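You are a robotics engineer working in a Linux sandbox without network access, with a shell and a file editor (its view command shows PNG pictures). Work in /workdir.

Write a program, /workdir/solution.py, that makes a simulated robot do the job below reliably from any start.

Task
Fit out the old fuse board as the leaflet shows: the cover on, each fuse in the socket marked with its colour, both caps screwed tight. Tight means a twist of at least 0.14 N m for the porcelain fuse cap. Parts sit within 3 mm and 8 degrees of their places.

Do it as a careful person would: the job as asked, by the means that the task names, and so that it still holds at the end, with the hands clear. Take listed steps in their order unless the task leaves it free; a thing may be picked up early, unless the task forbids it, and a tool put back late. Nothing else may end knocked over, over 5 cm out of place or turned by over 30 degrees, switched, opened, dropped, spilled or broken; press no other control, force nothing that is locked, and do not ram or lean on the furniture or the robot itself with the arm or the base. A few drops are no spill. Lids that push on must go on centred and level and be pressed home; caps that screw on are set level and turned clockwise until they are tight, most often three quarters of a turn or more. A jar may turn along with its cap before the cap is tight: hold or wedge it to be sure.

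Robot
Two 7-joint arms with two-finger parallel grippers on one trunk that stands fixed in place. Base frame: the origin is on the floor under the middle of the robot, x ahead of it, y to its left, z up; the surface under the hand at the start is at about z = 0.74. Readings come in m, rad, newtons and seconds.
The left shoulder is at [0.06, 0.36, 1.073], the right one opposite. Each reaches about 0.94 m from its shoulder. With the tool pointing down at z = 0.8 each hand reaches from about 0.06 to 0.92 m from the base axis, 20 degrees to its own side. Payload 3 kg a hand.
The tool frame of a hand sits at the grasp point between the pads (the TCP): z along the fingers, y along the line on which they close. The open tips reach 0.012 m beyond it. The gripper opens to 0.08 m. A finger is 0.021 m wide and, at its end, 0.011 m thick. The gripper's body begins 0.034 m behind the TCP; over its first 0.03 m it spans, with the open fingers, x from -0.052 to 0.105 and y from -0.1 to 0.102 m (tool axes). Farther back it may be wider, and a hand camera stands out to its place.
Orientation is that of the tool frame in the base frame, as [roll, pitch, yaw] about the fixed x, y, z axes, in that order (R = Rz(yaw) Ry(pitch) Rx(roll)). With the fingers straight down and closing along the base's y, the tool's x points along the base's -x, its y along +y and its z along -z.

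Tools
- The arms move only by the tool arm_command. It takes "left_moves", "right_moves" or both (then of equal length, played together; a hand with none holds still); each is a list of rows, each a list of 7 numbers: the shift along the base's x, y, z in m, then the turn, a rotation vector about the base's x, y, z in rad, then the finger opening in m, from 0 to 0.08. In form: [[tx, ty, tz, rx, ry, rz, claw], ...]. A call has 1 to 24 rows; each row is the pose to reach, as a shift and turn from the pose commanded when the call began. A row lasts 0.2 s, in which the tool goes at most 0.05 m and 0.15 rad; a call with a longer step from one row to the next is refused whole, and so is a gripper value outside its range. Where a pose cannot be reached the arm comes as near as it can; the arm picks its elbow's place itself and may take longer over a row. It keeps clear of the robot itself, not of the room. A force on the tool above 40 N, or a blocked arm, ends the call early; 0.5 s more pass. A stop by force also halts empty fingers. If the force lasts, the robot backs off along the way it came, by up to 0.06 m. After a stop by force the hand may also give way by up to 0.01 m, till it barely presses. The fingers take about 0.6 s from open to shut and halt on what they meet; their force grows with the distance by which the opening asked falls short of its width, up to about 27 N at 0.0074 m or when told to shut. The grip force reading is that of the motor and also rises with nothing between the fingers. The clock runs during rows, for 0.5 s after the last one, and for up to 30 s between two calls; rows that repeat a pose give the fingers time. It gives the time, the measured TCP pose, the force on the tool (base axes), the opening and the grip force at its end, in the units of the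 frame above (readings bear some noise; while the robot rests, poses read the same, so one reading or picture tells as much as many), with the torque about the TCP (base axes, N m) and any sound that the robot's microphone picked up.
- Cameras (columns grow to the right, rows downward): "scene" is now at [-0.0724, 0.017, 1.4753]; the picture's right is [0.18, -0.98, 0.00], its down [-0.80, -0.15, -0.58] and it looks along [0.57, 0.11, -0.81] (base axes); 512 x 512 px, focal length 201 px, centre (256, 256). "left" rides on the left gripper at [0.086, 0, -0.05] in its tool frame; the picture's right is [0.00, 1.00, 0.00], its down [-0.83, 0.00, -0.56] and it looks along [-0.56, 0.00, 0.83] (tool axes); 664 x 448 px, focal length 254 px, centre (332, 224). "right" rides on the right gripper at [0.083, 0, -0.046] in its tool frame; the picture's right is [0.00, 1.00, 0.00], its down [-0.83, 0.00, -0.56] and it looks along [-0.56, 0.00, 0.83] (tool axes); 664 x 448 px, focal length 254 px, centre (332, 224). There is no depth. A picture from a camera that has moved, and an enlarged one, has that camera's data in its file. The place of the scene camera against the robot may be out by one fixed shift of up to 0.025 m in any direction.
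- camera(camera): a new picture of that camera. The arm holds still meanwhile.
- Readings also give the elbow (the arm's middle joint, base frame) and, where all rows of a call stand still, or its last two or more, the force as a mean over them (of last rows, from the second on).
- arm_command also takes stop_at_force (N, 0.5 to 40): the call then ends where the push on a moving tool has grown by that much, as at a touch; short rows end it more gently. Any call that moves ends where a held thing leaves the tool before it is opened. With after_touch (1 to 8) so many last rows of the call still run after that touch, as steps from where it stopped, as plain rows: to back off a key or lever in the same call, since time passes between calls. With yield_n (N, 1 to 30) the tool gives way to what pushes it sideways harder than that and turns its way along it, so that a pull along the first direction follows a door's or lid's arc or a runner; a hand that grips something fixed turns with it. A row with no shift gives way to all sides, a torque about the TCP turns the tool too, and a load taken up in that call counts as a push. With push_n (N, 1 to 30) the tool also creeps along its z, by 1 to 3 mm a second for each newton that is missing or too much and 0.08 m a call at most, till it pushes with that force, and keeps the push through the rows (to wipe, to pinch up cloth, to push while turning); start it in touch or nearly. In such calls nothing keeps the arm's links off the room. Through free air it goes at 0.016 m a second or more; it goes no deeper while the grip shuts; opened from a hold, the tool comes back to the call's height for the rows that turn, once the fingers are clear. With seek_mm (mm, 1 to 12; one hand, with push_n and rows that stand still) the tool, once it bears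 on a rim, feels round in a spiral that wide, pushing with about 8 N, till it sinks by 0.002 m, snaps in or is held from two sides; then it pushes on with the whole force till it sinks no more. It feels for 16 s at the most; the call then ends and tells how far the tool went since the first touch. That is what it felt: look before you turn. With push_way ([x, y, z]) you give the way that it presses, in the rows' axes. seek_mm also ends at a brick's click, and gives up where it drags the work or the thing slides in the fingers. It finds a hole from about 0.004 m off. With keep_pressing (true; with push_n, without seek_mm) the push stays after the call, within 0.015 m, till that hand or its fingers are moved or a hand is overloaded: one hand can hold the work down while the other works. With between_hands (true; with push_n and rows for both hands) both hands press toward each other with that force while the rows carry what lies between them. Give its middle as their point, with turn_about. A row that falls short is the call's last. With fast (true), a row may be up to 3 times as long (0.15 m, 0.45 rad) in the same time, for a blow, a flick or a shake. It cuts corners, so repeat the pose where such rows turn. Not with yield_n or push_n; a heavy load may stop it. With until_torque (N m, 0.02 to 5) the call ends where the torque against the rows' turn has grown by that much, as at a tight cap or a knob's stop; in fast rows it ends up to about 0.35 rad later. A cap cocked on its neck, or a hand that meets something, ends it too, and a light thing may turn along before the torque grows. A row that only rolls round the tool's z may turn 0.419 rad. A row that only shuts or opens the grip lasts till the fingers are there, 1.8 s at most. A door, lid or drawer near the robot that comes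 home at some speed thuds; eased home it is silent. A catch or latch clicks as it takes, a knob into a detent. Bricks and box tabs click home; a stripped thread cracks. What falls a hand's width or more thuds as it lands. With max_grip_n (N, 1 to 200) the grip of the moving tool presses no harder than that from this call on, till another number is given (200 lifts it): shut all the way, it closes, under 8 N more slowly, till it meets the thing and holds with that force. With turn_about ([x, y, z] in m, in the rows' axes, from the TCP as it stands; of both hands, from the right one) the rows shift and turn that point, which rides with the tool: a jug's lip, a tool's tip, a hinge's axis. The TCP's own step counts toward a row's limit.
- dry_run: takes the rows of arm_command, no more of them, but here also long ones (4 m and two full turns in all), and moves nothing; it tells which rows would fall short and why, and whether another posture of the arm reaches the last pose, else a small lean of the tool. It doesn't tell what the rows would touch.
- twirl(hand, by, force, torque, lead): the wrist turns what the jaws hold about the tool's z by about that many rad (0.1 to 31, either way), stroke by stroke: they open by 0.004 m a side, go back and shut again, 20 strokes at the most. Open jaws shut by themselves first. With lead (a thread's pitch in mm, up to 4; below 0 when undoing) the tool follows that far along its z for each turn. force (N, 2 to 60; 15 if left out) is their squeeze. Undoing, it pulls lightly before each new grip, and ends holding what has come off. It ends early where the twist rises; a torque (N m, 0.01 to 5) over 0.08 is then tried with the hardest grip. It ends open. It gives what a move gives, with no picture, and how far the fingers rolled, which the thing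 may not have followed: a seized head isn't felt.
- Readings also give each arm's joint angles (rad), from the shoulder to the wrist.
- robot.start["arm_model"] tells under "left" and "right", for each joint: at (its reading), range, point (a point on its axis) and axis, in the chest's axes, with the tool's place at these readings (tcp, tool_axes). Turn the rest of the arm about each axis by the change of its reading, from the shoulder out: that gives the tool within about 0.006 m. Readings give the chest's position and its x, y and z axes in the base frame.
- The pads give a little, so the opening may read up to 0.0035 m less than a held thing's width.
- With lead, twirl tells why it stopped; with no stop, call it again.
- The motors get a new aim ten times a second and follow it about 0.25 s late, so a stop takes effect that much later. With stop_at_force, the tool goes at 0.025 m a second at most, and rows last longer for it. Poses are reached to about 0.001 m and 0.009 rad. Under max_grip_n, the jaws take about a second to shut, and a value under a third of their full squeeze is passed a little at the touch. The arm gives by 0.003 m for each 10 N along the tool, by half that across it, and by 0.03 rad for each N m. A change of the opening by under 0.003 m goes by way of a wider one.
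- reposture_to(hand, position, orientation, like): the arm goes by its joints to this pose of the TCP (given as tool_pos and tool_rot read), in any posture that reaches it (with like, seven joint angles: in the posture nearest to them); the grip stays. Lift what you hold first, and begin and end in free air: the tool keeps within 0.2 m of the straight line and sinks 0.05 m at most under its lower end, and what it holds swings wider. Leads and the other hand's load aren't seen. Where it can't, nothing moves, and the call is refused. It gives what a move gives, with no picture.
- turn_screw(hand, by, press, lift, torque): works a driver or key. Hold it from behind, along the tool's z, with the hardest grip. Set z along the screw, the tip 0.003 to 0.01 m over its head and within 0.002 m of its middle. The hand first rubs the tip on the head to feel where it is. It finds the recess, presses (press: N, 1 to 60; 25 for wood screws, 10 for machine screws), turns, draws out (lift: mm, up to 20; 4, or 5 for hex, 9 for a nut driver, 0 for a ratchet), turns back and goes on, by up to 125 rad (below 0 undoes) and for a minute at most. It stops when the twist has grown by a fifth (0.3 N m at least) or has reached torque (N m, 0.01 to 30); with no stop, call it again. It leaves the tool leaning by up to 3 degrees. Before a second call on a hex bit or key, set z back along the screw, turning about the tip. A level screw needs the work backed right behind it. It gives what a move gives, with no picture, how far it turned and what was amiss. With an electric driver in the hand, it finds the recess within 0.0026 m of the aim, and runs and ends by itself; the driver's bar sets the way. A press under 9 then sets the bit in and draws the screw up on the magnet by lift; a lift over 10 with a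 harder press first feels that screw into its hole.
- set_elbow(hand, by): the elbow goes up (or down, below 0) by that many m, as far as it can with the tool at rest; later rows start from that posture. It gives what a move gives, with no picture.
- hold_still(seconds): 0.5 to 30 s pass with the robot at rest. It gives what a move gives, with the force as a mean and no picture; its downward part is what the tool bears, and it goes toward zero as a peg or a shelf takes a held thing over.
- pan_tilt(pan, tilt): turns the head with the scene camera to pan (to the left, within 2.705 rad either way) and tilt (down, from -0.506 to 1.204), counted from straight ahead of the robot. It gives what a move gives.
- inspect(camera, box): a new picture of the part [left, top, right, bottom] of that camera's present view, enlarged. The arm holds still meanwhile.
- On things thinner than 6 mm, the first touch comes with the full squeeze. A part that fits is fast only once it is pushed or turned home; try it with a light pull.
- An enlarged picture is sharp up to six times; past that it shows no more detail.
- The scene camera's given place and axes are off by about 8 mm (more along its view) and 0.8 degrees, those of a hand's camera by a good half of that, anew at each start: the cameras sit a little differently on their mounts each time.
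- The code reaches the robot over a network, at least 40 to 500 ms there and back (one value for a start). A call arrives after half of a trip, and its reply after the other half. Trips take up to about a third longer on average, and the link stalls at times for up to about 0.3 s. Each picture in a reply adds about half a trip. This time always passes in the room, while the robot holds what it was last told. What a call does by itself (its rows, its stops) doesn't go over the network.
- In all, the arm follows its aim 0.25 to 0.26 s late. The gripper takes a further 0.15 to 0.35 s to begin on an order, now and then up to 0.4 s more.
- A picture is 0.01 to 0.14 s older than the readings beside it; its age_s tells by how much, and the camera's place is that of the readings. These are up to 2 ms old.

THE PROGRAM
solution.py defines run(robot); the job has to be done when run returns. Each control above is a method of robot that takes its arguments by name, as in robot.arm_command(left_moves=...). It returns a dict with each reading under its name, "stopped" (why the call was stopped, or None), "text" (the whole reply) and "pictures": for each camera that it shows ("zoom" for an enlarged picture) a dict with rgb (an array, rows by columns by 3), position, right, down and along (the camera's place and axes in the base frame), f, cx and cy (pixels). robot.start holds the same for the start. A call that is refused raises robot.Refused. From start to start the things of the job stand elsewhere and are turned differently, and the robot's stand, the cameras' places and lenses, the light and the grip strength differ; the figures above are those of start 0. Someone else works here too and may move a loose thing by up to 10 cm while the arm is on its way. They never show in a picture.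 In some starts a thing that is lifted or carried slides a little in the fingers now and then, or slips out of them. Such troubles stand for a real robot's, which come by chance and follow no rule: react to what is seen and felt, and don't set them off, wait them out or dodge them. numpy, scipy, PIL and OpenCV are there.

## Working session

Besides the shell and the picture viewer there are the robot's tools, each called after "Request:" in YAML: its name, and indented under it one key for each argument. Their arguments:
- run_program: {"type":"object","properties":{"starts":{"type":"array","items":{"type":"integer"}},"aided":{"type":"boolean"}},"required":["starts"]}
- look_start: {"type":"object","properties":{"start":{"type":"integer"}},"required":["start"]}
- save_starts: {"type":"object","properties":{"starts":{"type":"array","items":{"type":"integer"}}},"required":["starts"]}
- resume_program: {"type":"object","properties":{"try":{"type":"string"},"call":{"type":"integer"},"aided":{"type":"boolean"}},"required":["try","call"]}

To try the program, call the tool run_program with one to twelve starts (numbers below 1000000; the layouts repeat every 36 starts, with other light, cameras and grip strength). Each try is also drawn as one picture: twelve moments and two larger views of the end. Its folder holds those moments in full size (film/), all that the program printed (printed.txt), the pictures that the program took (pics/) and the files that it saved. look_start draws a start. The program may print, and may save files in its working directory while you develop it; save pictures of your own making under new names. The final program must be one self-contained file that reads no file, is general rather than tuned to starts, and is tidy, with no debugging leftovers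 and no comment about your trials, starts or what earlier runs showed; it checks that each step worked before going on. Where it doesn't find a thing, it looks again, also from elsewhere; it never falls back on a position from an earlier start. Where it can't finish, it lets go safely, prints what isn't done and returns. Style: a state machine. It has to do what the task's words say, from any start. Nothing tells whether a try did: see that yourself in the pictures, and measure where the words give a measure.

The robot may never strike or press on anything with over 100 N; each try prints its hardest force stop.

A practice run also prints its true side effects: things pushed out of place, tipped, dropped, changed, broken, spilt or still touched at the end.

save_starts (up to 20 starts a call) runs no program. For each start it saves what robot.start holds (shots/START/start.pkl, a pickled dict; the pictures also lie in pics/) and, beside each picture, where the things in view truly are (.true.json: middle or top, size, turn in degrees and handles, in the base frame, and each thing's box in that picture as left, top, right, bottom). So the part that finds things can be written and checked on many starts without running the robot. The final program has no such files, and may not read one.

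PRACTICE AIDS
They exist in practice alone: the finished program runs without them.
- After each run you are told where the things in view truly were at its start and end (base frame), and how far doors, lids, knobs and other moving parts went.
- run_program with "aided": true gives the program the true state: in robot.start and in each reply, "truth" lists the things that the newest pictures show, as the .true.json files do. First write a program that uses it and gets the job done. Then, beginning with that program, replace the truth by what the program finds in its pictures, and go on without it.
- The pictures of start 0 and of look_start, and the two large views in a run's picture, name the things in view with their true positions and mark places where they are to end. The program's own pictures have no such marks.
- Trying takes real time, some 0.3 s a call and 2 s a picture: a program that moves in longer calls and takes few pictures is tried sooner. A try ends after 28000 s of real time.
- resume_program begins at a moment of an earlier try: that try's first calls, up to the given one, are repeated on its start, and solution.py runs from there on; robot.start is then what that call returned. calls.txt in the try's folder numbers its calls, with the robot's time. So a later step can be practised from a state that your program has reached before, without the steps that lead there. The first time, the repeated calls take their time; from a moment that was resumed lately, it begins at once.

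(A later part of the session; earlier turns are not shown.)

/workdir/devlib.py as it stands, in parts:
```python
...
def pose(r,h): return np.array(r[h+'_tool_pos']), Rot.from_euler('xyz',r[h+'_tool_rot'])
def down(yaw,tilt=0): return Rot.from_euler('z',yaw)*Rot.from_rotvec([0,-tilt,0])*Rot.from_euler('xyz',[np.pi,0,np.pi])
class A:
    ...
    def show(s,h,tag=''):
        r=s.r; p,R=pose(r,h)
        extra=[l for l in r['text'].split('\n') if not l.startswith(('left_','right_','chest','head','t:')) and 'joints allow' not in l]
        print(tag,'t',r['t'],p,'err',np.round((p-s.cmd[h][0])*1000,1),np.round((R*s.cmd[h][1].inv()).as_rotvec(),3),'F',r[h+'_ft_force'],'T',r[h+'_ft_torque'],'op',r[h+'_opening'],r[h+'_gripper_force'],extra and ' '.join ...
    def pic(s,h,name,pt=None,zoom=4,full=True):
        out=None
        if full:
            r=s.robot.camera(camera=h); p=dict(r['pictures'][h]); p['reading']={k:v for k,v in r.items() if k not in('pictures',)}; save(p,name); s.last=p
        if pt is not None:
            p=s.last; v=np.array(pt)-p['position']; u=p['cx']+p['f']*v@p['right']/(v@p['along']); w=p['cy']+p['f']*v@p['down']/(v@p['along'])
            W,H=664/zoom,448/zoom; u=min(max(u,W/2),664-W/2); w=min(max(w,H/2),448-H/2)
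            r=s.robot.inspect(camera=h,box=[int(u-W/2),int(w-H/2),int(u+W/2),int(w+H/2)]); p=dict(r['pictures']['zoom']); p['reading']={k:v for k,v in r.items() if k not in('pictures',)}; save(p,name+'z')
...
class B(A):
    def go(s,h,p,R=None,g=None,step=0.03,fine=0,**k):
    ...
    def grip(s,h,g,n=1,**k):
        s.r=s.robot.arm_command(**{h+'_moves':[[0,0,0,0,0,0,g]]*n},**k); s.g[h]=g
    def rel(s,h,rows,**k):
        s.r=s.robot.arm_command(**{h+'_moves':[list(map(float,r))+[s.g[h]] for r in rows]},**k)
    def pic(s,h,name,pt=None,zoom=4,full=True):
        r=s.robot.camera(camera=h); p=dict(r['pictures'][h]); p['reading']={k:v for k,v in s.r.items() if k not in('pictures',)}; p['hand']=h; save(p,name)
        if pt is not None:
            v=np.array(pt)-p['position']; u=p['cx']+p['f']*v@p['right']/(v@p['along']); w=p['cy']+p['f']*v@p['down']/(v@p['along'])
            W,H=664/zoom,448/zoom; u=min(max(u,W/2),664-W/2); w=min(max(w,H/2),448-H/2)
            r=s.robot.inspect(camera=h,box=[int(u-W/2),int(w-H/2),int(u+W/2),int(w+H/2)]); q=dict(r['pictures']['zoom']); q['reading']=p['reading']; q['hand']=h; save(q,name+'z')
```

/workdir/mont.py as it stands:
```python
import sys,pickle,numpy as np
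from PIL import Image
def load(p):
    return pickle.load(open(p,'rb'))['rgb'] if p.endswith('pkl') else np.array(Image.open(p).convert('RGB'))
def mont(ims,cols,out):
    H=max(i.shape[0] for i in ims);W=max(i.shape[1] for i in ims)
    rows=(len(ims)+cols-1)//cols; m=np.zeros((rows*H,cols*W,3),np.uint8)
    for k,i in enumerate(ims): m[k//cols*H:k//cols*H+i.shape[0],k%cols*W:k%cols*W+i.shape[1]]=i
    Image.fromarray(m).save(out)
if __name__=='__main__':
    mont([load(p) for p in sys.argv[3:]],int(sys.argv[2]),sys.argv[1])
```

Request:
resume_program:
  try: "009_start17"
  call: 131

```text
start 17: the program ran to its end; ended at 197 s after 46 calls; force stops 0; side effects: fuse cap0 is still touched; picture: runs/010_start17/film.png
truly, at the start (base frame, m): slate fuse board middle [0.541, -0.178, 0.771], turned 36.0 degrees; two-hole fuse cover middle [0.579, 0.035, 0.758], turned 85.0 degrees; red bottle fuse middle [0.535, 0.178, 0.765], turned 46.0 degrees; green bottle fuse middle [0.466, 0.102, 0.765], turned -76.0 degrees; porcelain fuse cap middle [0.439, 0.049, 0.756], turned 120.0 degrees; porcelain fuse cap middle [0.363, -0.117, 0.756], turned 146.0 degrees; blue bottle fuse middle [0.43, 0.295, 0.771], turned 90.0 degrees; wooden fuse stand middle [0.43, 0.295, 0.753], turned -90.0 degrees; fuse board leaflet middle [0.788, -0.014, 0.873], turned -93.0 degrees; porcelain switch insert middle [0.44, -0.48, 0.764], turned -65.0 degrees; knurled brass ring middle [0.57, -0.53, 0.744], turned 90.0 degrees
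truly, at the end (base frame, m): slate fuse board middle [0.541, -0.178, 0.771], turned 36.0 degrees; two-hole fuse cover middle [0.531, -0.166, 0.779], turned 36.0 degrees; red bottle fuse middle [0.557, -0.147, 0.794], turned 121.0 degrees; green bottle fuse middle [0.507, -0.183, 0.794], turned -2.0 degrees; porcelain fuse cap middle [0.506, -0.183, 0.817], turned -97.0 degrees; porcelain fuse cap middle [0.363, -0.117, 0.756], turned 146.0 degrees; blue bottle fuse middle [0.43, 0.295, 0.771], turned 90.0 degrees; porcelain switch insert middle [0.44, -0.48, 0.764], turned -65.0 degrees; fuse board leaflet middle [0.788, -0.014, 0.873], turned -93.0 degrees; wooden fuse stand middle [0.43, 0.295, 0.753], turned -90.0 degrees
down t 152.5 [0.5355 0.1776 0.787 ] err [ 0.5 -0.4  0. ] [0.004 0.002 0.001] F [-0.3, 0.6, 0.1] T [0.0, -0.02, 0.02] op 0.0449 0.0 []
grip t 153.9 [0.5355 0.1776 0.7873] err [ 0.5 -0.4  0.3] [0.004 0.002 0.001] F [-0.6, -0.4, -0.5] T [-0.03, 0.0, 0.01] op 0.0192 43.8 []
lift t 155.3 [0.5346 0.1777 0.8807] err [-0.4 -0.3  0.7] [-0.005  0.     0.001] F [0.5, 0.5, -1.2] T [-0.01, 0.01, 0.04] op 0.0192 44.5 []
hover t 167.1 [ 0.5574 -0.1473  0.8303] err [ 0.7 -0.4 -0.7] [0.001 0.002 0.005] F [0.3, -0.2, 0.1] T [0.01, 0.01, 0.0] op 0.0191 44.3 []
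    put t 169.5 [ 0.5577 -0.147   0.8164] err [  1.   -0.1 -14.6] [0.001 0.002 0.005] F [-0.1, -0.2, 0.7] T [-0.01, 0.02, 0.03] op 0.0191 44.0 stopped in row 9 (right hand): FORCE; 's line, as far along as the tool got
open t 170.7 [ 0.5576 -0.147   0.8164] err [  0.9  -0.1 -14.6] [ 0.001 -0.004  0.005] F [0.3, 0.4, 0.5] T [-0.03, 0.02, 0.01] op 0.0303 0.1 []
down t 182.0 [0.4385 0.0489 0.7707] err [-0.5 -0.1  0.7] [-0.002 -0.001 -0.001] F [0.1, -0.4, 1.1] T [0.03, 0.01, 0.02] op 0.0553 0.1 []
grip t 183.7 [0.4385 0.0489 0.7705] err [-0.5 -0.1  0.5] [-0.001 -0.002 -0.001] F [0.3, 0.8, -0.2] T [-0.01, -0.02, -0.02] op 0.0324 44.5 []
lift t 185.1 [0.4403 0.0487 0.8789] err [ 1.3 -0.3 -1.1] [-0.006  0.006  0.001] F [-0.2, 0.2, -1.2] T [-0.01, 0.0, -0.01] op 0.0324 44.2 []
hover t 192.8 [ 0.5069 -0.1836  0.8548] err [ 0.3 -0.1 -0.2] [-0.002  0.006 -0.002] F [-0.2, 0.1, -1.1] T [0.01, -0.02, -0.04] op 0.0324 44.0 []
    put t 196.4 [ 0.5066 -0.1836  0.8315] err [ -0.   -0.1 -23.5] [ 0.007  0.006 -0.002] F [-0.9, -2.1, 0.8] T [-0.02, 0.02, 0.0] op 0.0324 44.4 stopped in row 13 (right hand): FORCE; 's line, as far along as the tool got
```

```bash
cd /workdir && tail -5 runs/009_start17/calls.txt; R=$(ls -d runs/* | tail -1); echo $R; cat $R/printed.txt | sed 's/  */ /g'; python3 mont.py pics/m2.png 3 $R/r5z.pkl $R/k?z.pkl
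```

```text
129 153.3 s inspect
130 154.6 s arm_command
131 155.6 s arm_command
132 155.7 s camera
133 155.8 s inspect
runs/010_start17
down t 152.5 [0.5355 0.1776 0.787 ] err [ 0.5 -0.4 0. ] [0.004 0.002 0.001] F [-0.3, 0.6, 0.1] T [0.0, -0.02, 0.02] op 0.0449 0.0 []
grip t 153.9 [0.5355 0.1776 0.7873] err [ 0.5 -0.4 0.3] [0.004 0.002 0.001] F [-0.6, -0.4, -0.5] T [-0.03, 0.0, 0.01] op 0.0192 43.8 []
lift t 155.3 [0.5346 0.1777 0.8807] err [-0.4 -0.3 0.7] [-0.005 0. 0.001] F [0.5, 0.5, -1.2] T [-0.01, 0.01, 0.04] op 0.0192 44.5 []
hover t 167.1 [ 0.5574 -0.1473 0.8303] err [ 0.7 -0.4 -0.7] [0.001 0.002 0.005] F [0.3, -0.2, 0.1] T [0.01, 0.01, 0.0] op 0.0191 44.3 []
 put t 169.5 [ 0.5577 -0.147 0.8164] err [ 1. -0.1 -14.6] [0.001 0.002 0.005] F [-0.1, -0.2, 0.7] T [-0.01, 0.02, 0.03] op 0.0191 44.0 stopped in row 9 (right hand): FORCE; 's line, as far along as the tool got
open t 170.7 [ 0.5576 -0.147 0.8164] err [ 0.9 -0.1 -14.6] [ 0.001 -0.004 0.005] F [0.3, 0.4, 0.5] T [-0.03, 0.02, 0.01] op 0.0303 0.1 []
down t 182.0 [0.4385 0.0489 0.7707] err [-0.5 -0.1 0.7] [-0.002 -0.001 -0.001] F [0.1, -0.4, 1.1] T [0.03, 0.01, 0.02] op 0.0553 0.1 []
grip t 183.7 [0.4385 0.0489 0.7705] err [-0.5 -0.1 0.5] [-0.001 -0.002 -0.001] F [0.3, 0.8, -0.2] T [-0.01, -0.02, -0.02] op 0.0324 44.5 []
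lift t 185.1 [0.4403 0.0487 0.8789] err [ 1.3 -0.3 -1.1] [-0.006 0.006 0.001] F [-0.2, 0.2, -1.2] T [-0.01, 0.0, -0.01] op 0.0324 44.2 []
hover t 192.8 [ 0.5069 -0.1836 0.8548] err [ 0.3 -0.1 -0.2] [-0.002 0.006 -0.002] F [-0.2, 0.1, -1.1] T [0.01, -0.02, -0.04] op 0.0324 44.0 []
 put t 196.4 [ 0.5066 -0.1836 0.8315] err [ -0. -0.1 -23.5] [ 0.007 0.006 -0.002] F [-0.9, -2.1, 0.8] T [-0.02, 0.02, 0.0] op 0.0324 44.4 stopped in row 13 (right hand): FORCE; 's line, as far along as the tool got
```

View /workdir/pics/m2.png

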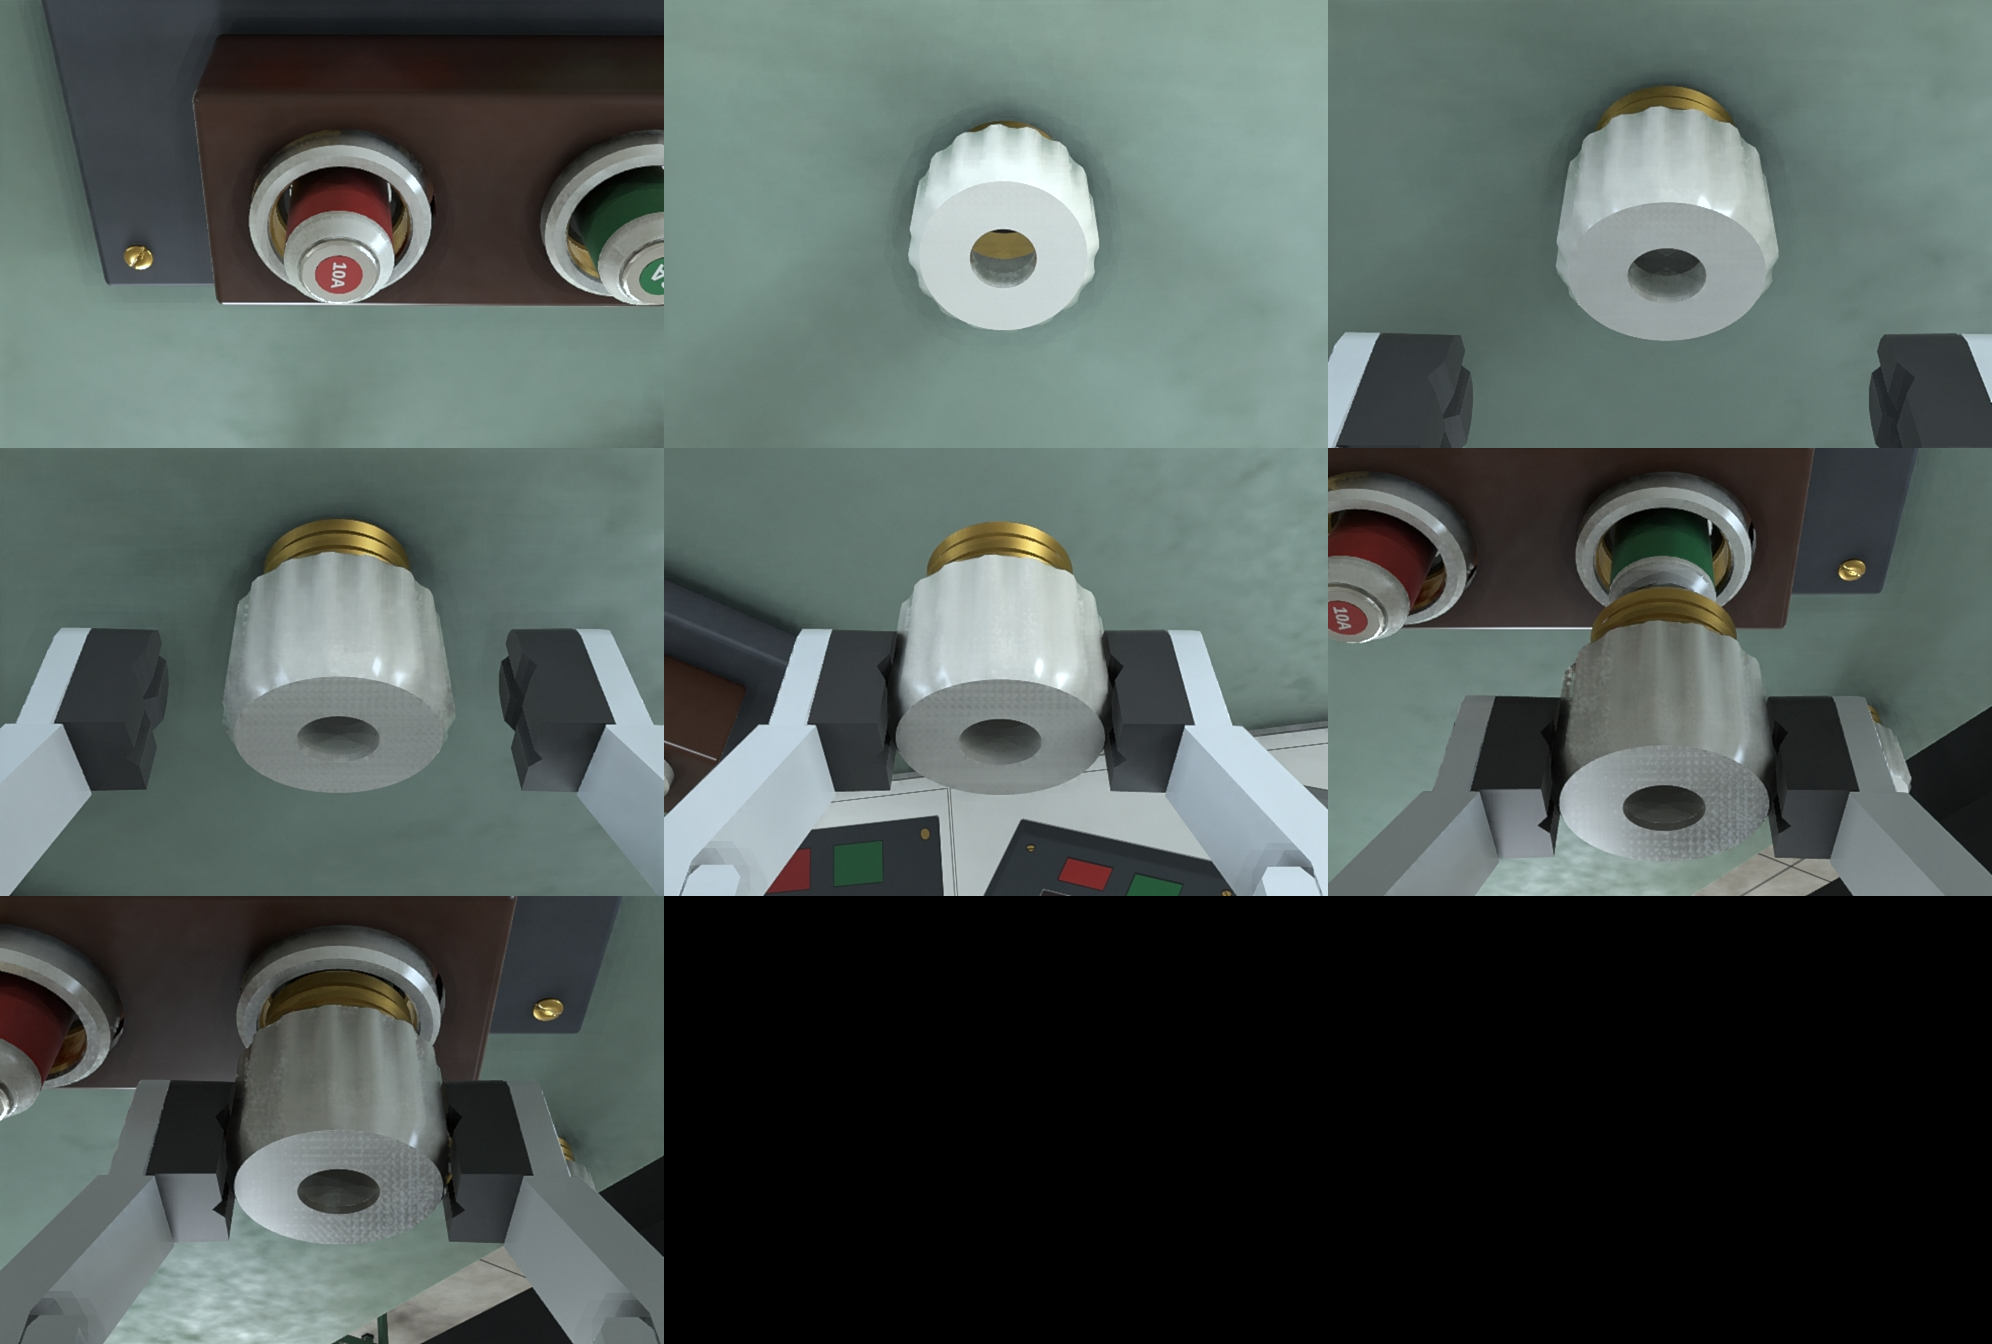

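```bash
cd /workdir && tail -4 runs/010_start17/calls.txt; cat > body.py <<'E'
def run(robot):
    a=B(robot); h='right'; Z=np.array([0,0,1.]); a.g[h]=0
    by=np.radians(36.2); Rb=Rot.from_euler('z',by); bc=np.array([0.5411,-0.1781,0])
    t=bc+Rb.apply([-0.031,0.016,0]); a.cmd[h]=(t+0.83*Z,down(by+np.pi/2))
    a.rel(h,[[0,0,0,0,0,0]]*6,push_n=5,yield_n=2); a.show(h,'push')
    for k in range(2):
      for i in range(8):
        a.rel(h,[[0,0,0,0,0,-0.1*(j+1)] for j in range(4)]+[[0,0,0,0,0,-0.4]]*3,push_n=4,until_torque=0.15); a.show(h,f'turn{i}')
        if a.r['stopped']: break
      a.pic(h,f'k{k}',t+0.82*Z,2.5)
      if a.r['stopped']: break
      a.grip(h,0.042); a.show(h,'open')
      a.rel(h,[[0,0,0,0,0,0.4*(j+1)] for j in range(8)]); a.show(h,'back')
      a.grip(h,0); a.show(h,'shut')
    a.r=robot.hold_still(seconds=1); a.show(h,'still')
    for i in range(3):
        a.rel(h,[[0,0,0,0,0,-0.01*(j+1)] for j in range(2)]+[[0,0,0,0,0,-0.02]]*3); a.show(h,f'more{i}')
        if abs(a.r['right_ft_torque'][2])>0.25: break
    a.grip(h,0.042); a.show(h,'open')
    a.go(h,t+0.88*Z,pose(a.r,h)[1]); a.pic(h,'k5',t+0.8*Z,3)
E
cat devlib.py body.py > solution.py
```

```text
174 193.1 s inspect
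175 196.4 s arm_command
176 196.6 s camera
177 196.7 s inspect
```

Request:
resume_program:
  try: "010_start17"
  call: 175

```text
start 17: the program ran to its end; ended at 249 s after 35 calls; force stops 0; side effects: none; picture: runs/011_start17/film.png
truly, at the start (base frame, m): slate fuse board middle [0.541, -0.178, 0.771], turned 36.0 degrees; two-hole fuse cover middle [0.579, 0.035, 0.758], turned 85.0 degrees; red bottle fuse middle [0.535, 0.178, 0.765], turned 46.0 degrees; green bottle fuse middle [0.466, 0.102, 0.765], turned -76.0 degrees; porcelain fuse cap middle [0.439, 0.049, 0.756], turned 120.0 degrees; porcelain fuse cap middle [0.363, -0.117, 0.756], turned 146.0 degrees; blue bottle fuse middle [0.43, 0.295, 0.771], turned 90.0 degrees; wooden fuse stand middle [0.43, 0.295, 0.753], turned -90.0 degrees; fuse board leaflet middle [0.788, -0.014, 0.873], turned -93.0 degrees; porcelain switch insert middle [0.44, -0.48, 0.764], turned -65.0 degrees; knurled brass ring middle [0.57, -0.53, 0.744], turned 90.0 degrees
truly, at the end (base frame, m): slate fuse board middle [0.54, -0.178, 0.771], turned 36.0 degrees; two-hole fuse cover middle [0.53, -0.165, 0.779], turned 35.0 degrees; red bottle fuse middle [0.556, -0.147, 0.794], turned 116.0 degrees; green bottle fuse middle [0.506, -0.183, 0.794], turned -1.0 degrees; porcelain fuse cap middle [0.506, -0.183, 0.814], turned -107.0 degrees; porcelain fuse cap middle [0.363, -0.117, 0.756], turned 146.0 degrees; blue bottle fuse middle [0.43, 0.295, 0.771], turned 90.0 degrees; wooden fuse stand middle [0.43, 0.295, 0.753], turned -90.0 degrees; fuse board leaflet middle [0.788, -0.014, 0.873], turned -93.0 degrees; porcelain switch insert middle [0.44, -0.48, 0.764],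 turned -65.0 degrees
.01] op 0.042 0.0 []
shut t 218.3 [ 0.5057 -0.1828  0.8371] err [-0.9  0.7  7.1] [ 0.002  0.001 -0.003] F [-1.3, 0.0, 0.2] T [-0.01, -0.02, 0.01] op 0.0324 44.1 []
turn0 t 220.3 [ 0.5056 -0.1829  0.8369] err [-1.   0.6  6.9] [ 0.002  0.    -0.401] F [-1.2, -0.1, 2.5] T [-0.02, 0.02, 0.01] op 0.0324 43.9 []
turn1 t 222.3 [ 0.5055 -0.1829  0.8367] err [-1.1  0.6  6.7] [ 0.002 -0.    -0.806] F [-0.2, 0.1, 3.8] T [0.0, 0.01, 0.03] op 0.0324 43.9 []
turn2 t 224.3 [ 0.5056 -0.1826  0.8364] err [-1.   0.9  6.4] [ 2.000e-03 -1.000e-03 -1.203e+00] F [0.0, 0.6, 3.3] T [-0.01, 0.01, 0.02] op 0.0324 43.5 []
turn3 t 226.3 [ 0.5056 -0.1826  0.8362] err [-1.   0.9  6.2] [ 0.002  0.    -1.602] F [-0.4, -0.2, 6.0] T [-0.01, 0.01, -0.03] op 0.0324 44.3 []
turn4 t 228.3 [ 0.5055 -0.1825  0.836 ] err [-1.1  1.   6. ] [ 2.000e-03  1.000e-03 -2.002e+00] F [0.2, 0.3, 3.6] T [0.02, -0.01, 0.01] op 0.0324 43.8 []
turn5 t 230.3 [ 0.5056 -0.1827  0.8357] err [-1.   0.8  5.7] [ 0.003  0.    -2.403] F [-0.4, -0.2, 3.6] T [0.01, 0.01, -0.01] op 0.0324 44.4 []
turn6 t 232.3 [ 0.5056 -0.1826  0.8355] err [-1.   0.9  5.5] [ 6.000e-03  2.000e-03 -2.805e+00] F [-0.4, 1.7, 3.9] T [-0.04, 0.03, -0.02] op 0.0324 43.8 []
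turn7 t 234.3 [ 0.5056 -0.1826  0.8353] err [-1.   0.9  5.3] [-6.000e-03 -1.000e-03  3.077e+00] F [0.1, 2.7, 6.0] T [0.05, 0.07, -0.01] op 0.0324 44.6 []
open t 236.3 [ 0.5055 -0.1826  0.8352] err [-1.1  0.9  5.2] [-6.000e-03 -1.000e-03  3.078e+00] F [0.7, 0.6, -0.1] T [-0.04, 0.01, -0.03] op 0.0425 0.0 []
back t 238.6 [ 0.5056 -0.1838  0.8334] err [-1.  -0.3  3.4] [0.001 0.003 0.002] F [-0.3, -0.3, 0.5] T [0.08, 0.03, 0.0] op 0.0425 0.1 []
shut t 240.1 [ 0.5059 -0.1834  0.8336] err [-0.7  0.1  3.6] [ 0.004  0.002 -0.   ] F [0.3, -0.4, 1.0] T [0.01, -0.01, 0.02] op 0.0327 44.0 []
still t 241.7 [ 0.5059 -0.1834  0.8336] err [-0.7  0.1  3.6] [ 0.004  0.002 -0.   ] F [0.5, 0.9, -0.5] T [0.03, -0.06, 0.0] op 0.0327 43.8 []
more0 t 243.3 [ 0.5059 -0.1834  0.8336] err [-0.7  0.1  3.6] [ 0.005  0.004 -0.021] F [-0.1, -0.7, -0.1] T [0.02, -0.04, 0.04] op 0.0327 43.9 []
more1 t 244.9 [ 0.5059 -0.1834  0.8336] err [-0.7  0.1  3.6] [ 0.004  0.002 -0.042] F [-1.1, 0.0, 2.5] T [0.04, 0.02, 0.06] op 0.0327 44.0 []
more2 t 246.5 [ 0.5059 -0.1834  0.8335] err [-0.7  0.1  3.5] [ 0.004  0.002 -0.064] F [-1.0, 0.8, 3.0] T [0.01, 0.05, 0.01] op 0.0327 43.6 []
open t 247.7 [ 0.5055 -0.1845  0.8325] err [-1.1 -1.   2.5] [ 0.004  0.002 -0.064] F [0.2, -0.6, 0.0] T [0.02, 0.0, -0.01] op 0.0424 0.0 []
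```

```bash
cd /workdir && R=$(ls -d runs/* | tail -1); echo $R; head -12 $R/printed.txt | sed 's/  */ /g'; tail -7 $R/calls.txt;  python3 mont.py pics/m2.png 3 $R/k?z.pkl
```

```text
runs/011_start17
push t 196.4 [ 0.5062 -0.1833 0.8407] err [-0.4 0.2 10.7] [-0.002 0.006 -0. ] F [-0.7, -1.3, 6.6] T [-0.02, 0.06, 0.01] op 0.0318 44.2 []
turn0 t 198.4 [ 0.5059 -0.1833 0.8405] err [-0.7 0.2 10.5] [ 0.002 0.005 -0.401] F [-1.9, -0.9, 5.9] T [-0.02, 0.02, -0.01] op 0.0318 43.6 []
turn1 t 200.4 [ 0.5054 -0.1835 0.8404] err [-1.2 -0. 10.4] [ 0.003 0.005 -0.805] F [-2.4, -1.6, 5.5] T [-0.02, 0.05, -0.01] op 0.0318 44.0 []
turn2 t 202.4 [ 0.5051 -0.1832 0.8401] err [-1.5 0.3 10.1] [ 0.004 0.002 -1.203] F [-3.6, -0.5, 3.6] T [0.07, 0.18, 0.01] op 0.0318 43.8 []
turn3 t 204.4 [ 0.5049 -0.1828 0.8399] err [-1.7 0.7 9.9] [ 0.003 0.004 -1.606] F [-4.3, -0.6, 2.9] T [-0.04, 0.03, 0.02] op 0.0318 43.6 []
turn4 t 206.4 [ 0.5049 -0.1825 0.8397] err [-1.7 1. 9.7] [ 6.000e-03 2.000e-03 -2.002e+00] F [-2.1, 2.9, 3.3] T [0.02, 0.04, -0.06] op 0.0318 43.7 []
turn5 t 208.4 [ 0.5048 -0.1823 0.8394] err [-1.8 1.2 9.4] [ 0.005 0.003 -2.403] F [-2.5, 1.7, 3.3] T [-0.01, 0.04, 0.02] op 0.0318 43.8 []
turn6 t 210.4 [ 0.505 -0.182 0.8392] err [-1.6 1.5 9.2] [ 6.000e-03 2.000e-03 -2.801e+00] F [-3.2, 2.9, 3.4] T [-0.03, 0.02, -0.04] op 0.0318 44.1 []
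turn7 t 212.4 [ 0.5053 -0.1819 0.839 ] err [-1.3 1.6 9. ] [-6.000e-03 -1.000e-03 3.082e+00] F [0.1, 4.5, 5.0] T [-0.01, 0.06, 0.02] op 0.0318 43.7 []
open t 214.4 [ 0.5053 -0.1819 0.8389] err [-1.3 1.6 8.9] [-6.000e-03 -1.000e-03 3.082e+00] F [-1.0, 0.1, -0.2] T [0.02, 0.0, 0.0] op 0.042 0.1 []
back t 216.6 [ 0.5058 -0.1826 0.8372] err [-0.8 0.9 7.2] [0.001 0.002 0.002] F [0.7, 0.4, 0.6] T [0.05, -0.01, -0.01] op 0.042 0.0 []
shut t 218.3 [ 0.5057 -0.1828 0.8371] err [-0.9 0.7 7.1] [ 0.002 0.001 -0.003] F [-1.3, 0.0, 0.2] T [-0.01, -0.02, 0.01] op 0.0324 44.1 []
204 243.3 s arm_command
205 244.9 s arm_command
206 246.5 s arm_command
207 247.7 s arm_command
208 248.7 s arm_command
209 248.8 s camera
210 249.0 s inspect
```

View /workdir/pics/m2.png

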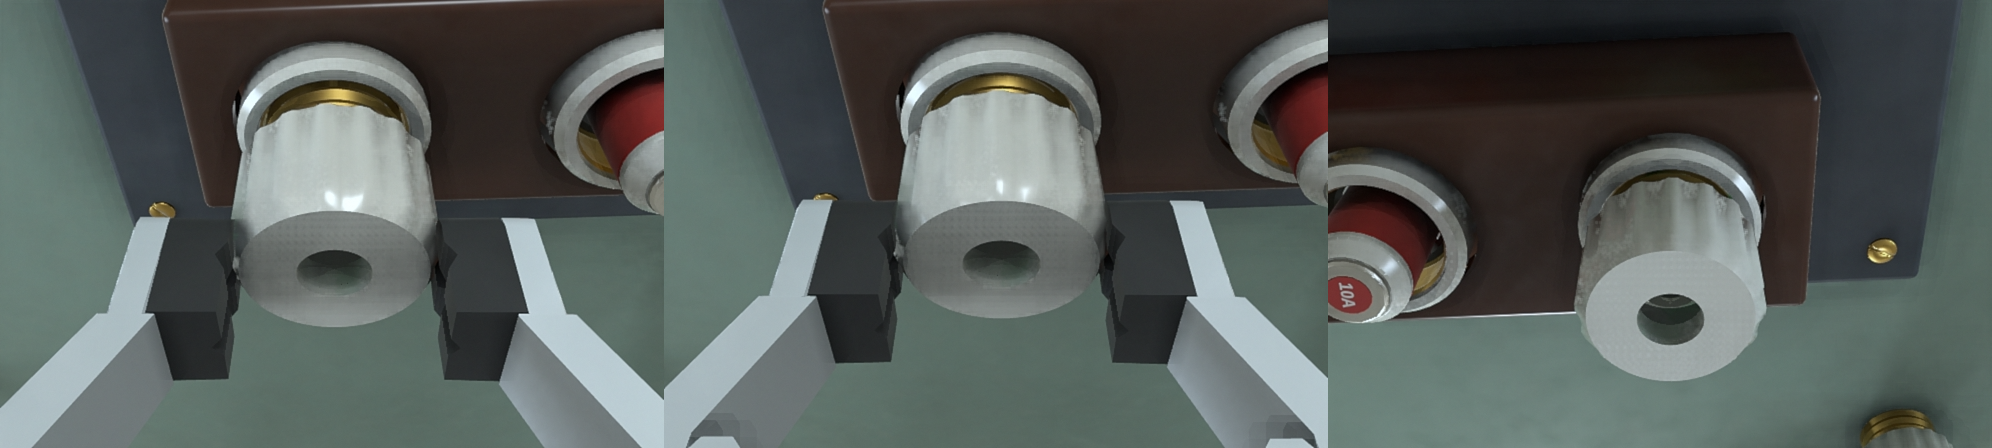

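```bash
cd /workdir && cat > body.py <<'E'
def run(robot):
    a=B(robot); h='right'; Z=np.array([0,0,1.]); a.g[h]=0.042
    by=np.radians(36.2); Rb=Rot.from_euler('z',by); bc=np.array([0.5403,-0.1781,0])
    t=bc+Rb.apply([-0.031,0.016,0]); a.cmd[h]=(t+0.83*Z,down(by+np.pi/2)); a.show(h,'begin')
    a.go(h,t+0.825*Z,fine=0.0007); a.show(h,'lower')
    a.grip(h,0); a.show(h,'shut')
    for k in range(4):
      for i in range(3):
        a.rel(h,[[0,0,0,0,0,-0.1*(j+1)] for j in range(10)],push_n=3,until_torque=0.12); a.show(h,f'turn{i}')
        if a.r['stopped']: break
      if a.r['stopped']: break
      a.grip(h,0.042); a.show(h,'open')
      a.rel(h,[[0,0,0,0,0,0.375*(j+1)] for j in range(8)]); a.show(h,'back')
      a.grip(h,0); a.show(h,'shut')
    for i in range(3):
        a.r=robot.hold_still(seconds=2); a.show(h,'still')
    print(a.r['text'])
    for i in range(10):
        a.rel(h,[[0,0,0,0,0,-0.01*(j+1)] for j in range(2)]+[[0,0,0,0,0,-0.02]]*6); a.show(h,f'more{i}')
        if abs(a.r['right_ft_torque'][2])>0.35: break
    a.grip(h,0.042); a.show(h,'open')
    a.go(h,t+0.88*Z,pose(a.r,h)[1]); a.pic(h,'k5',t+0.8*Z,3)
    f=np.array([0.363,-0.117,0]); sx=0.031
    a.go(h,f+0.88*Z,down(0.6),g=0.055)
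    a.go(h,f+0.80*Z,fine=0.001)
    a.go(h,f+0.770*Z,fine=0.0007,step=0.005); a.show(h,'down')
    a.grip(h,0); a.show(h,'grip')
    a.go(h,f+0.88*Z); a.show(h,'lift'); a.pic(h,'k6',f+0.87*Z,2.5)
    t=bc+Rb.apply([sx,0.016,0])
    a.go(h,t+0.88*Z,down(by+np.pi/2))
    a.go(h,t+0.855*Z,fine=0.0005); a.show(h,'hover'); a.pic(h,'k7',t+0.83*Z,2.5)
    a.rel(h,[[0,0,-0.002*i,0,0,0] for i in range(1,20)],stop_at_force=4); a.show(h,'    put'); a.pic(h,'k8',t+0.82*Z,2.5)
    for i in range(3):
        a.r=robot.twirl(hand=h,by=20,lead=3.6,torque=0.2); a.show(h,'twirl'); print(a.r['text'])
        if a.r['stopped']: break
    a.go(h,t+0.88*Z,pose(a.r,h)[1],g=0.042); a.pic(h,'k9',t+0.8*Z,3)
E
cat devlib.py body.py > solution.py
```

```text
(no output)
```

Request:
resume_program:
  try: "011_start17"
  call: 207

```text
start 17: the program ran to its end; ended at 408 s after 60 calls; force stops 0; side effects: none; picture: runs/012_start17/film.png
truly, at the start (base frame, m): slate fuse board middle [0.541, -0.178, 0.771], turned 36.0 degrees; two-hole fuse cover middle [0.579, 0.035, 0.758], turned 85.0 degrees; red bottle fuse middle [0.535, 0.178, 0.765], turned 46.0 degrees; green bottle fuse middle [0.466, 0.102, 0.765], turned -76.0 degrees; porcelain fuse cap middle [0.439, 0.049, 0.756], turned 120.0 degrees; porcelain fuse cap middle [0.363, -0.117, 0.756], turned 146.0 degrees; blue bottle fuse middle [0.43, 0.295, 0.771], turned 90.0 degrees; wooden fuse stand middle [0.43, 0.295, 0.753], turned -90.0 degrees; fuse board leaflet middle [0.788, -0.014, 0.873], turned -93.0 degrees; porcelain switch insert middle [0.44, -0.48, 0.764], turned -65.0 degrees; knurled brass ring middle [0.57, -0.53, 0.744], turned 90.0 degrees
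truly, at the end (base frame, m): slate fuse board middle [0.54, -0.178, 0.771], turned 36.0 degrees; two-hole fuse cover middle [0.53, -0.165, 0.779], turned 35.0 degrees; red bottle fuse middle [0.556, -0.147, 0.794], turned 116.0 degrees; green bottle fuse middle [0.506, -0.183, 0.794], turned -1.0 degrees; porcelain fuse cap middle [0.506, -0.183, 0.809], turned 89.0 degrees; porcelain fuse cap middle [0.556, -0.147, 0.809], turned 61.0 degrees; fuse board leaflet middle [0.788, -0.014, 0.873], turned -93.0 degrees; blue bottle fuse middle [0.43, 0.295, 0.771], turned 90.0 degrees; wooden fuse stand middle [0.43, 0.295, 0.753], turned -90.0 degrees; porcelain switch insert middle [0.44, -0.48, 0.764], turned -65.0 degrees
0.7  1.3 -7.4] [ 1.000e-03 -3.000e-03 -3.105e+00] F [0.8, -1.1, 0.4] T [-0.04, 0.0, 0.17] op 0.033 43.4 []
more8 t 313.8 [ 0.5051 -0.1822  0.8175] err [-0.7  1.3 -7.5] [ 3.000e-03 -2.000e-03 -3.128e+00] F [0.0, -0.3, 0.6] T [0.02, 0.03, 0.18] op 0.033 43.7 []
more9 t 316.0 [ 0.5051 -0.1822  0.8175] err [-0.7  1.3 -7.5] [-0.000e+00  2.000e-03  3.136e+00] F [-0.5, -0.3, 0.3] T [-0.01, 0.01, 0.21] op 0.033 43.4 []
open t 317.5 [ 0.5051 -0.1822  0.8175] err [-0.7  1.3 -7.5] [-2.000e-03  2.000e-03  3.126e+00] F [0.1, 0.2, 0.1] T [-0.02, 0.02, 0.03] op 0.0417 0.0 []
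down t 331.0 [ 0.3633 -0.1174  0.7703] err [ 0.3 -0.4  0.3] [0.    0.    0.001] F [0.0, -0.2, 0.3] T [-0.02, 0.0, -0.01] op 0.0547 0.1 []
grip t 332.2 [ 0.3632 -0.1172  0.7703] err [ 0.2 -0.2  0.3] [0.    0.    0.001] F [0.1, 0.4, 0.6] T [-0.01, 0.0, -0.03] op 0.0327 44.2 []
lift t 333.6 [ 0.362  -0.1169  0.8814] err [-1.   0.1  1.4] [-0.001 -0.001  0.001] F [-0.2, 0.0, 0.0] T [-0.01, 0.01, -0.02] op 0.0327 44.2 []
hover t 338.3 [ 0.556  -0.1467  0.8556] err [0.1 0.2 0.6] [0.002 0.004 0.005] F [-0.1, -0.1, -0.4] T [-0.01, -0.03, 0.0] op 0.0327 43.7 []
    put t 341.9 [ 0.5558 -0.1462  0.8314] err [ -0.1   0.7 -23.6] [0.003 0.004 0.007] F [-2.9, 1.0, -0.2] T [0.03, 0.0, 0.02] op 0.0327 44.0 stopped in row 14 (right hand): FORCE; 's line, as far along as the tool got
twirl t 407.1 [ 0.5556 -0.1466  0.8229] err [ -0.3   0.3 -32.1] [-0.011  0.007 -2.049] F [0.5, 0.1, -0.3] T [-0.03, 0.01, -0.02] op 0.0511 0.1 fingers rolled: 15.464 strokes: 7 stopped: the twist at the wrist rose to the torque asked for
t: 407.1
left_tool_pos: [0.4509, 0.4197, 1.0495]
left_tool_rot: [-3.141, 0.0, 3.142]
left_ft_force: [0.2, -0.7, 0.0]
left_mean force: [0.07, 0.18, 0.12]
left_ft_torque: [0.01, -0.02, -0.01]
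left_opening: 0.08
left_gripper_force: 0.2
left_joint angles: [0.054, -0.45, -0.197, 2.581, -0.101, 1.007, -0.068]
left_elbow: [-0.0011, 0.381, 1.3919]
right_tool_pos: [0.5556, -0.1466, 0.8229]
right_tool_rot: [3.14, -0.011, -2.988]
right_ft_force: [0.5, 0.1, -0.3]
right_mean force: [0.15, -0.16, -0.21]
right_ft_torque: [-0.03, 0.01, -0.02]
right_opening: 0.0511
right_gripper_force: 0.1
right_joint angles: [0.473, 0.407, -0.063, 2.248, 0.063, 0.501, 0.208]
right_elbow: [0.2374, -0.2732, 1.3309]
chest position: [0.0001, 0.0, 1.0729]
chest axes: [[1.0, 0.0, 0.0], [0.0, 1.0, 0.0], [0.0, 0.0, 1.0]]
head pan, tilt: [-0.176, 0.946]
fingers rolled: 15.464
strokes: 7
stopped: the twist at the wrist rose to the torque asked for
```

```bash
cd /workdir && R=$(ls -d runs/* | tail -1); echo $R; cat $R/printed.txt | sed 's/  */ /g' | grep -v '^left\|^chest\|^head'; python3 mont.py pics/m2.png 3 $R/k?z.pkl
```

```text
runs/012_start17
begin t 249.0 [ 0.5066 -0.1842 0.8322] err [ 0.8 -0.7 2.2] [ 0.008 0.001 -0.064] F [0.4, 0.2, -0.1] T [0.01, 0.03, 0.01] op 0.0426 0.0 []
lower t 250.6 [ 0.5055 -0.1832 0.8253] err [-0.3 0.3 0.3] [ 0.001 0.002 -0. ] F [0.3, -0.9, -0.1] T [-0.02, -0.01, 0.02] op 0.0426 0.0 []
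shut t 252.3 [ 0.5057 -0.183 0.8253] err [-0.1 0.5 0.3] [ 0.003 -0. -0. ] F [0.5, -0.2, -0.6] T [0.01, 0.02, 0.0] op 0.0326 43.7 []
turn0 t 254.9 [ 0.5055 -0.183 0.8248] err [-0.3 0.5 -0.2] [ 0.002 -0.001 -1. ] F [0.0, -0.6, 3.2] T [-0.02, -0.01, 0.0] op 0.0326 43.7 []
turn1 t 257.5 [ 0.5051 -0.1827 0.8242] err [-0.7 0.8 -0.8] [ 0.002 -0.003 -2. ] F [0.2, 1.1, 0.2] T [0.04, -0.03, 0.0] op 0.0326 43.9 []
turn2 t 260.1 [ 0.5051 -0.1826 0.8237] err [-0.7 0.9 -1.3] [ 0. -0.004 -3.003] F [-1.2, -0.7, 3.3] T [-0.02, -0.01, -0.01] op 0.0326 44.3 []
open t 261.4 [ 0.5051 -0.1826 0.8225] err [-0.7 0.9 -2.5] [ 0. -0.004 -3.003] F [1.0, 0.8, -1.2] T [-0.01, -0.01, 0.01] op 0.0416 0.1 []
back t 263.6 [ 0.5058 -0.1823 0.8219] err [-0. 1.2 -3.1] [ 0.001 -0.004 0.011] F [0.4, -0.5, 0.0] T [0.01, 0.02, -0.02] op 0.0416 0.1 []
shut t 265.1 [ 0.5055 -0.1827 0.8217] err [-0.3 0.8 -3.3] [ 0.002 -0.003 -0. ] F [-0.7, -0.6, -0.6] T [-0.01, -0.02, 0.0] op 0.0326 43.9 []
turn0 t 267.6 [ 0.5052 -0.1828 0.8209] err [-0.6 0.7 -4.1] [ 0. -0.004 -1.007] F [-0.2, 0.0, 2.3] T [0.02, 0.03, 0.02] op 0.0326 43.5 []
turn1 t 270.2 [ 0.5053 -0.1827 0.8205] err [-0.5 0.8 -4.5] [-2.000e-03 -4.000e-03 -2.003e+00] F [-0.5, 1.4, 2.8] T [0.02, 0.02, 0.03] op 0.0326 44.1 []
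turn2 t 272.9 [ 0.5052 -0.1825 0.8199] err [-0.6 1. -5.1] [-4.000e-03 -3.000e-03 -3.006e+00] F [0.3, 0.5, 1.8] T [-0.02, 0.02, 0.03] op 0.0326 43.7 []
open t 274.1 [ 0.5053 -0.1827 0.8189] err [-0.5 0.8 -6.1] [-4.000e-03 -3.000e-03 -3.006e+00] F [-0.2, -0.6, -0.1] T [0.0, 0.03, -0.03] op 0.0417 0.0 []
back t 276.5 [ 0.5065 -0.1836 0.8192] err [ 0.7 -0.1 -5.8] [ 0.006 -0.003 -0. ] F [0.3, -1.5, -0.2] T [0.0, -0.03, -0.04] op 0.0417 0.1 []
shut t 278.2 [ 0.506 -0.1832 0.819 ] err [ 0.2 0.3 -6. ] [ 0.005 -0.001 -0.002] F [0.3, -0.2, 0.3] T [0.01, -0.02, 0.01] op 0.033 44.3 []
turn0 t 280.8 [ 0.5053 -0.1833 0.8187] err [-0.5 0.2 -6.3] [ 3.000e-03 -1.000e-03 -1.002e+00] F [-3.1, 1.4, 0.7] T [0.03, -0.03, -0.01] op 0.033 43.9 []
turn1 t 283.4 [ 0.5047 -0.1827 0.8181] err [-1.1 0.8 -6.9] [ 1.000e-03 -5.000e-03 -2.006e+00] F [-4.5, 0.4, 2.0] T [0.01, 0.0, -0.03] op 0.033 43.5 []
turn2 t 286.2 [ 0.505 -0.1823 0.8176] err [-0.8 1.2 -7.4] [-2.000e-03 -6.000e-03 -2.956e+00] F [-1.1, 0.3, 0.5] T [-0.03, -0.01, -0.15] op 0.0329 43.7 stopped in row 10 (right hand): the torque grew by the amount asked; the commanded pose is now the measured one
still t 288.8 [ 0.505 -0.1823 0.8176] err [-0.8 1.2 -7.4] [-1.000e-03 -7.000e-03 -2.955e+00] F [-0.6, -0.8, 0.0] T [-0.06, 0.03, -0.05] op 0.0329 43.6 []
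still t 291.4 [ 0.505 -0.1823 0.8176] err [-0.8 1.2 -7.4] [-2.000e-03 -6.000e-03 -2.953e+00] F [-0.4, 0.1, -0.2] T [-0.03, 0.03, -0.05] op 0.0329 43.8 []
still t 293.9 [ 0.505 -0.1823 0.8176] err [-0.8 1.2 -7.4] [-2.000e-03 -6.000e-03 -2.953e+00] F [0.5, -0.5, -0.1] T [-0.06, -0.04, -0.03] op 0.0329 44.5 []
t: 293.9
right_tool_pos: [0.505, -0.1823, 0.8176]
right_tool_rot: [-3.138, 0.002, 2.391]
right_ft_force: [0.5, -0.5, -0.1]
right_mean force: [-0.18, 0.17, -0.06]
right_ft_torque: [-0.06, -0.04, -0.03]
right_opening: 0.0329
right_gripper_force: 44.5
right_joint angles: [0.51, 0.302, -0.115, 2.459, 0.08, 0.386, 1.073]
right_elbow: [0.2152, -0.2824, 1.3502]
more0 t 296.2 [ 0.505 -0.1823 0.8176] err [-0.8 1.2 -7.4] [-1.00e-03 -7.00e-03 -2.97e+00] F [-0.9, -1.0, -0.3] T [-0.02, -0.01, 0.15] op 0.0329 43.9 []
more1 t 298.4 [ 0.505 -0.1823 0.8176] err [-0.8 1.2 -7.4] [-1.000e-03 -7.000e-03 -2.988e+00] F [0.7, 0.7, 0.6] T [0.02, -0.03, 0.13] op 0.0329 44.3 []
more2 t 300.6 [ 0.505 -0.1823 0.8176] err [-0.8 1.2 -7.4] [ 1.000e-03 -5.000e-03 -3.012e+00] F [-0.5, 0.1, 0.9] T [0.02, -0.03, 0.11] op 0.0329 44.1 []
more3 t 302.8 [ 0.505 -0.1823 0.8176] err [-0.8 1.2 -7.4] [ 1.000e-03 -5.000e-03 -3.029e+00] F [0.2, -1.0, -0.1] T [-0.03, -0.01, 0.16] op 0.033 43.7 []
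more4 t 305.0 [ 0.505 -0.1823 0.8176] err [-0.8 1.2 -7.4] [ 3.000e-03 -2.000e-03 -3.051e+00] F [2.0, 3.3, 0.2] T [0.05, 0.03, 0.13] op 0.033 43.8 []
more5 t 307.2 [ 0.5051 -0.1823 0.8176] err [-0.7 1.2 -7.4] [ 1.000e-03 -3.000e-03 -3.066e+00] F [0.6, 2.3, -0.2] T [0.0, 0.03, 0.13] op 0.033 44.1 []
more6 t 309.4 [ 0.5051 -0.1823 0.8176] err [-0.7 1.2 -7.4] [ 2.000e-03 -2.000e-03 -3.084e+00] F [-1.3, 3.9, -0.5] T [0.02, -0.08, 0.18] op 0.033 44.2 []
more7 t 311.6 [ 0.5051 -0.1822 0.8176] err [-0.7 1.3 -7.4] [ 1.000e-03 -3.000e-03 -3.105e+00] F [0.8, -1.1, 0.4] T [-0.04, 0.0, 0.17] op 0.033 43.4 []
more8 t 313.8 [ 0.5051 -0.1822 0.8175] err [-0.7 1.3 -7.5] [ 3.000e-03 -2.000e-03 -3.128e+00] F [0.0, -0.3, 0.6] T [0.02, 0.03, 0.18] op 0.033 43.7 []
more9 t 316.0 [ 0.5051 -0.1822 0.8175] err [-0.7 1.3 -7.5] [-0.000e+00 2.000e-03 3.136e+00] F [-0.5, -0.3, 0.3] T [-0.01, 0.01, 0.21] op 0.033 43.4 []
open t 317.5 [ 0.5051 -0.1822 0.8175] err [-0.7 1.3 -7.5] [-2.000e-03 2.000e-03 3.126e+00] F [0.1, 0.2, 0.1] T [-0.02, 0.02, 0.03] op 0.0417 0.0 []
down t 331.0 [ 0.3633 -0.1174 0.7703] err [ 0.3 -0.4 0.3] [0. 0. 0.001] F [0.0, -0.2, 0.3] T [-0.02, 0.0, -0.01] op 0.0547 0.1 []
grip t 332.2 [ 0.3632 -0.1172 0.7703] err [ 0.2 -0.2 0.3] [0. 0. 0.001] F [0.1, 0.4, 0.6] T [-0.01, 0.0, -0.03] op 0.0327 44.2 []
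lift t 333.6 [ 0.362 -0.1169 0.8814] err [-1. 0.1 1.4] [-0.001 -0.001 0.001] F [-0.2, 0.0, 0.0] T [-0.01, 0.01, -0.02] op 0.0327 44.2 []
hover t 338.3 [ 0.556 -0.1467 0.8556] err [0.1 0.2 0.6] [0.002 0.004 0.005] F [-0.1, -0.1, -0.4] T [-0.01, -0.03, 0.0] op 0.0327 43.7 []
 put t 341.9 [ 0.5558 -0.1462 0.8314] err [ -0.1 0.7 -23.6] [0.003 0.004 0.007] F [-2.9, 1.0, -0.2] T [0.03, 0.0, 0.02] op 0.0327 44.0 stopped in row 14 (right hand): FORCE; 's line, as far along as the tool got
twirl t 407.1 [ 0.5556 -0.1466 0.8229] err [ -0.3 0.3 -32.1] [-0.011 0.007 -2.049] F [0.5, 0.1, -0.3] T [-0.03, 0.01, -0.02] op 0.0511 0.1 fingers rolled: 15.464 strokes: 7 stopped: the twist at the wrist rose to the torque asked for
t: 407.1
right_tool_pos: [0.5556, -0.1466, 0.8229]
right_tool_rot: [3.14, -0.011, -2.988]
right_ft_force: [0.5, 0.1, -0.3]
right_mean force: [0.15, -0.16, -0.21]
right_ft_torque: [-0.03, 0.01, -0.02]
right_opening: 0.0511
right_gripper_force: 0.1
right_joint angles: [0.473, 0.407, -0.063, 2.248, 0.063, 0.501, 0.208]
right_elbow: [0.2374, -0.2732, 1.3309]
fingers rolled: 15.464
strokes: 7
stopped: the twist at the wrist rose to the torque asked for
```

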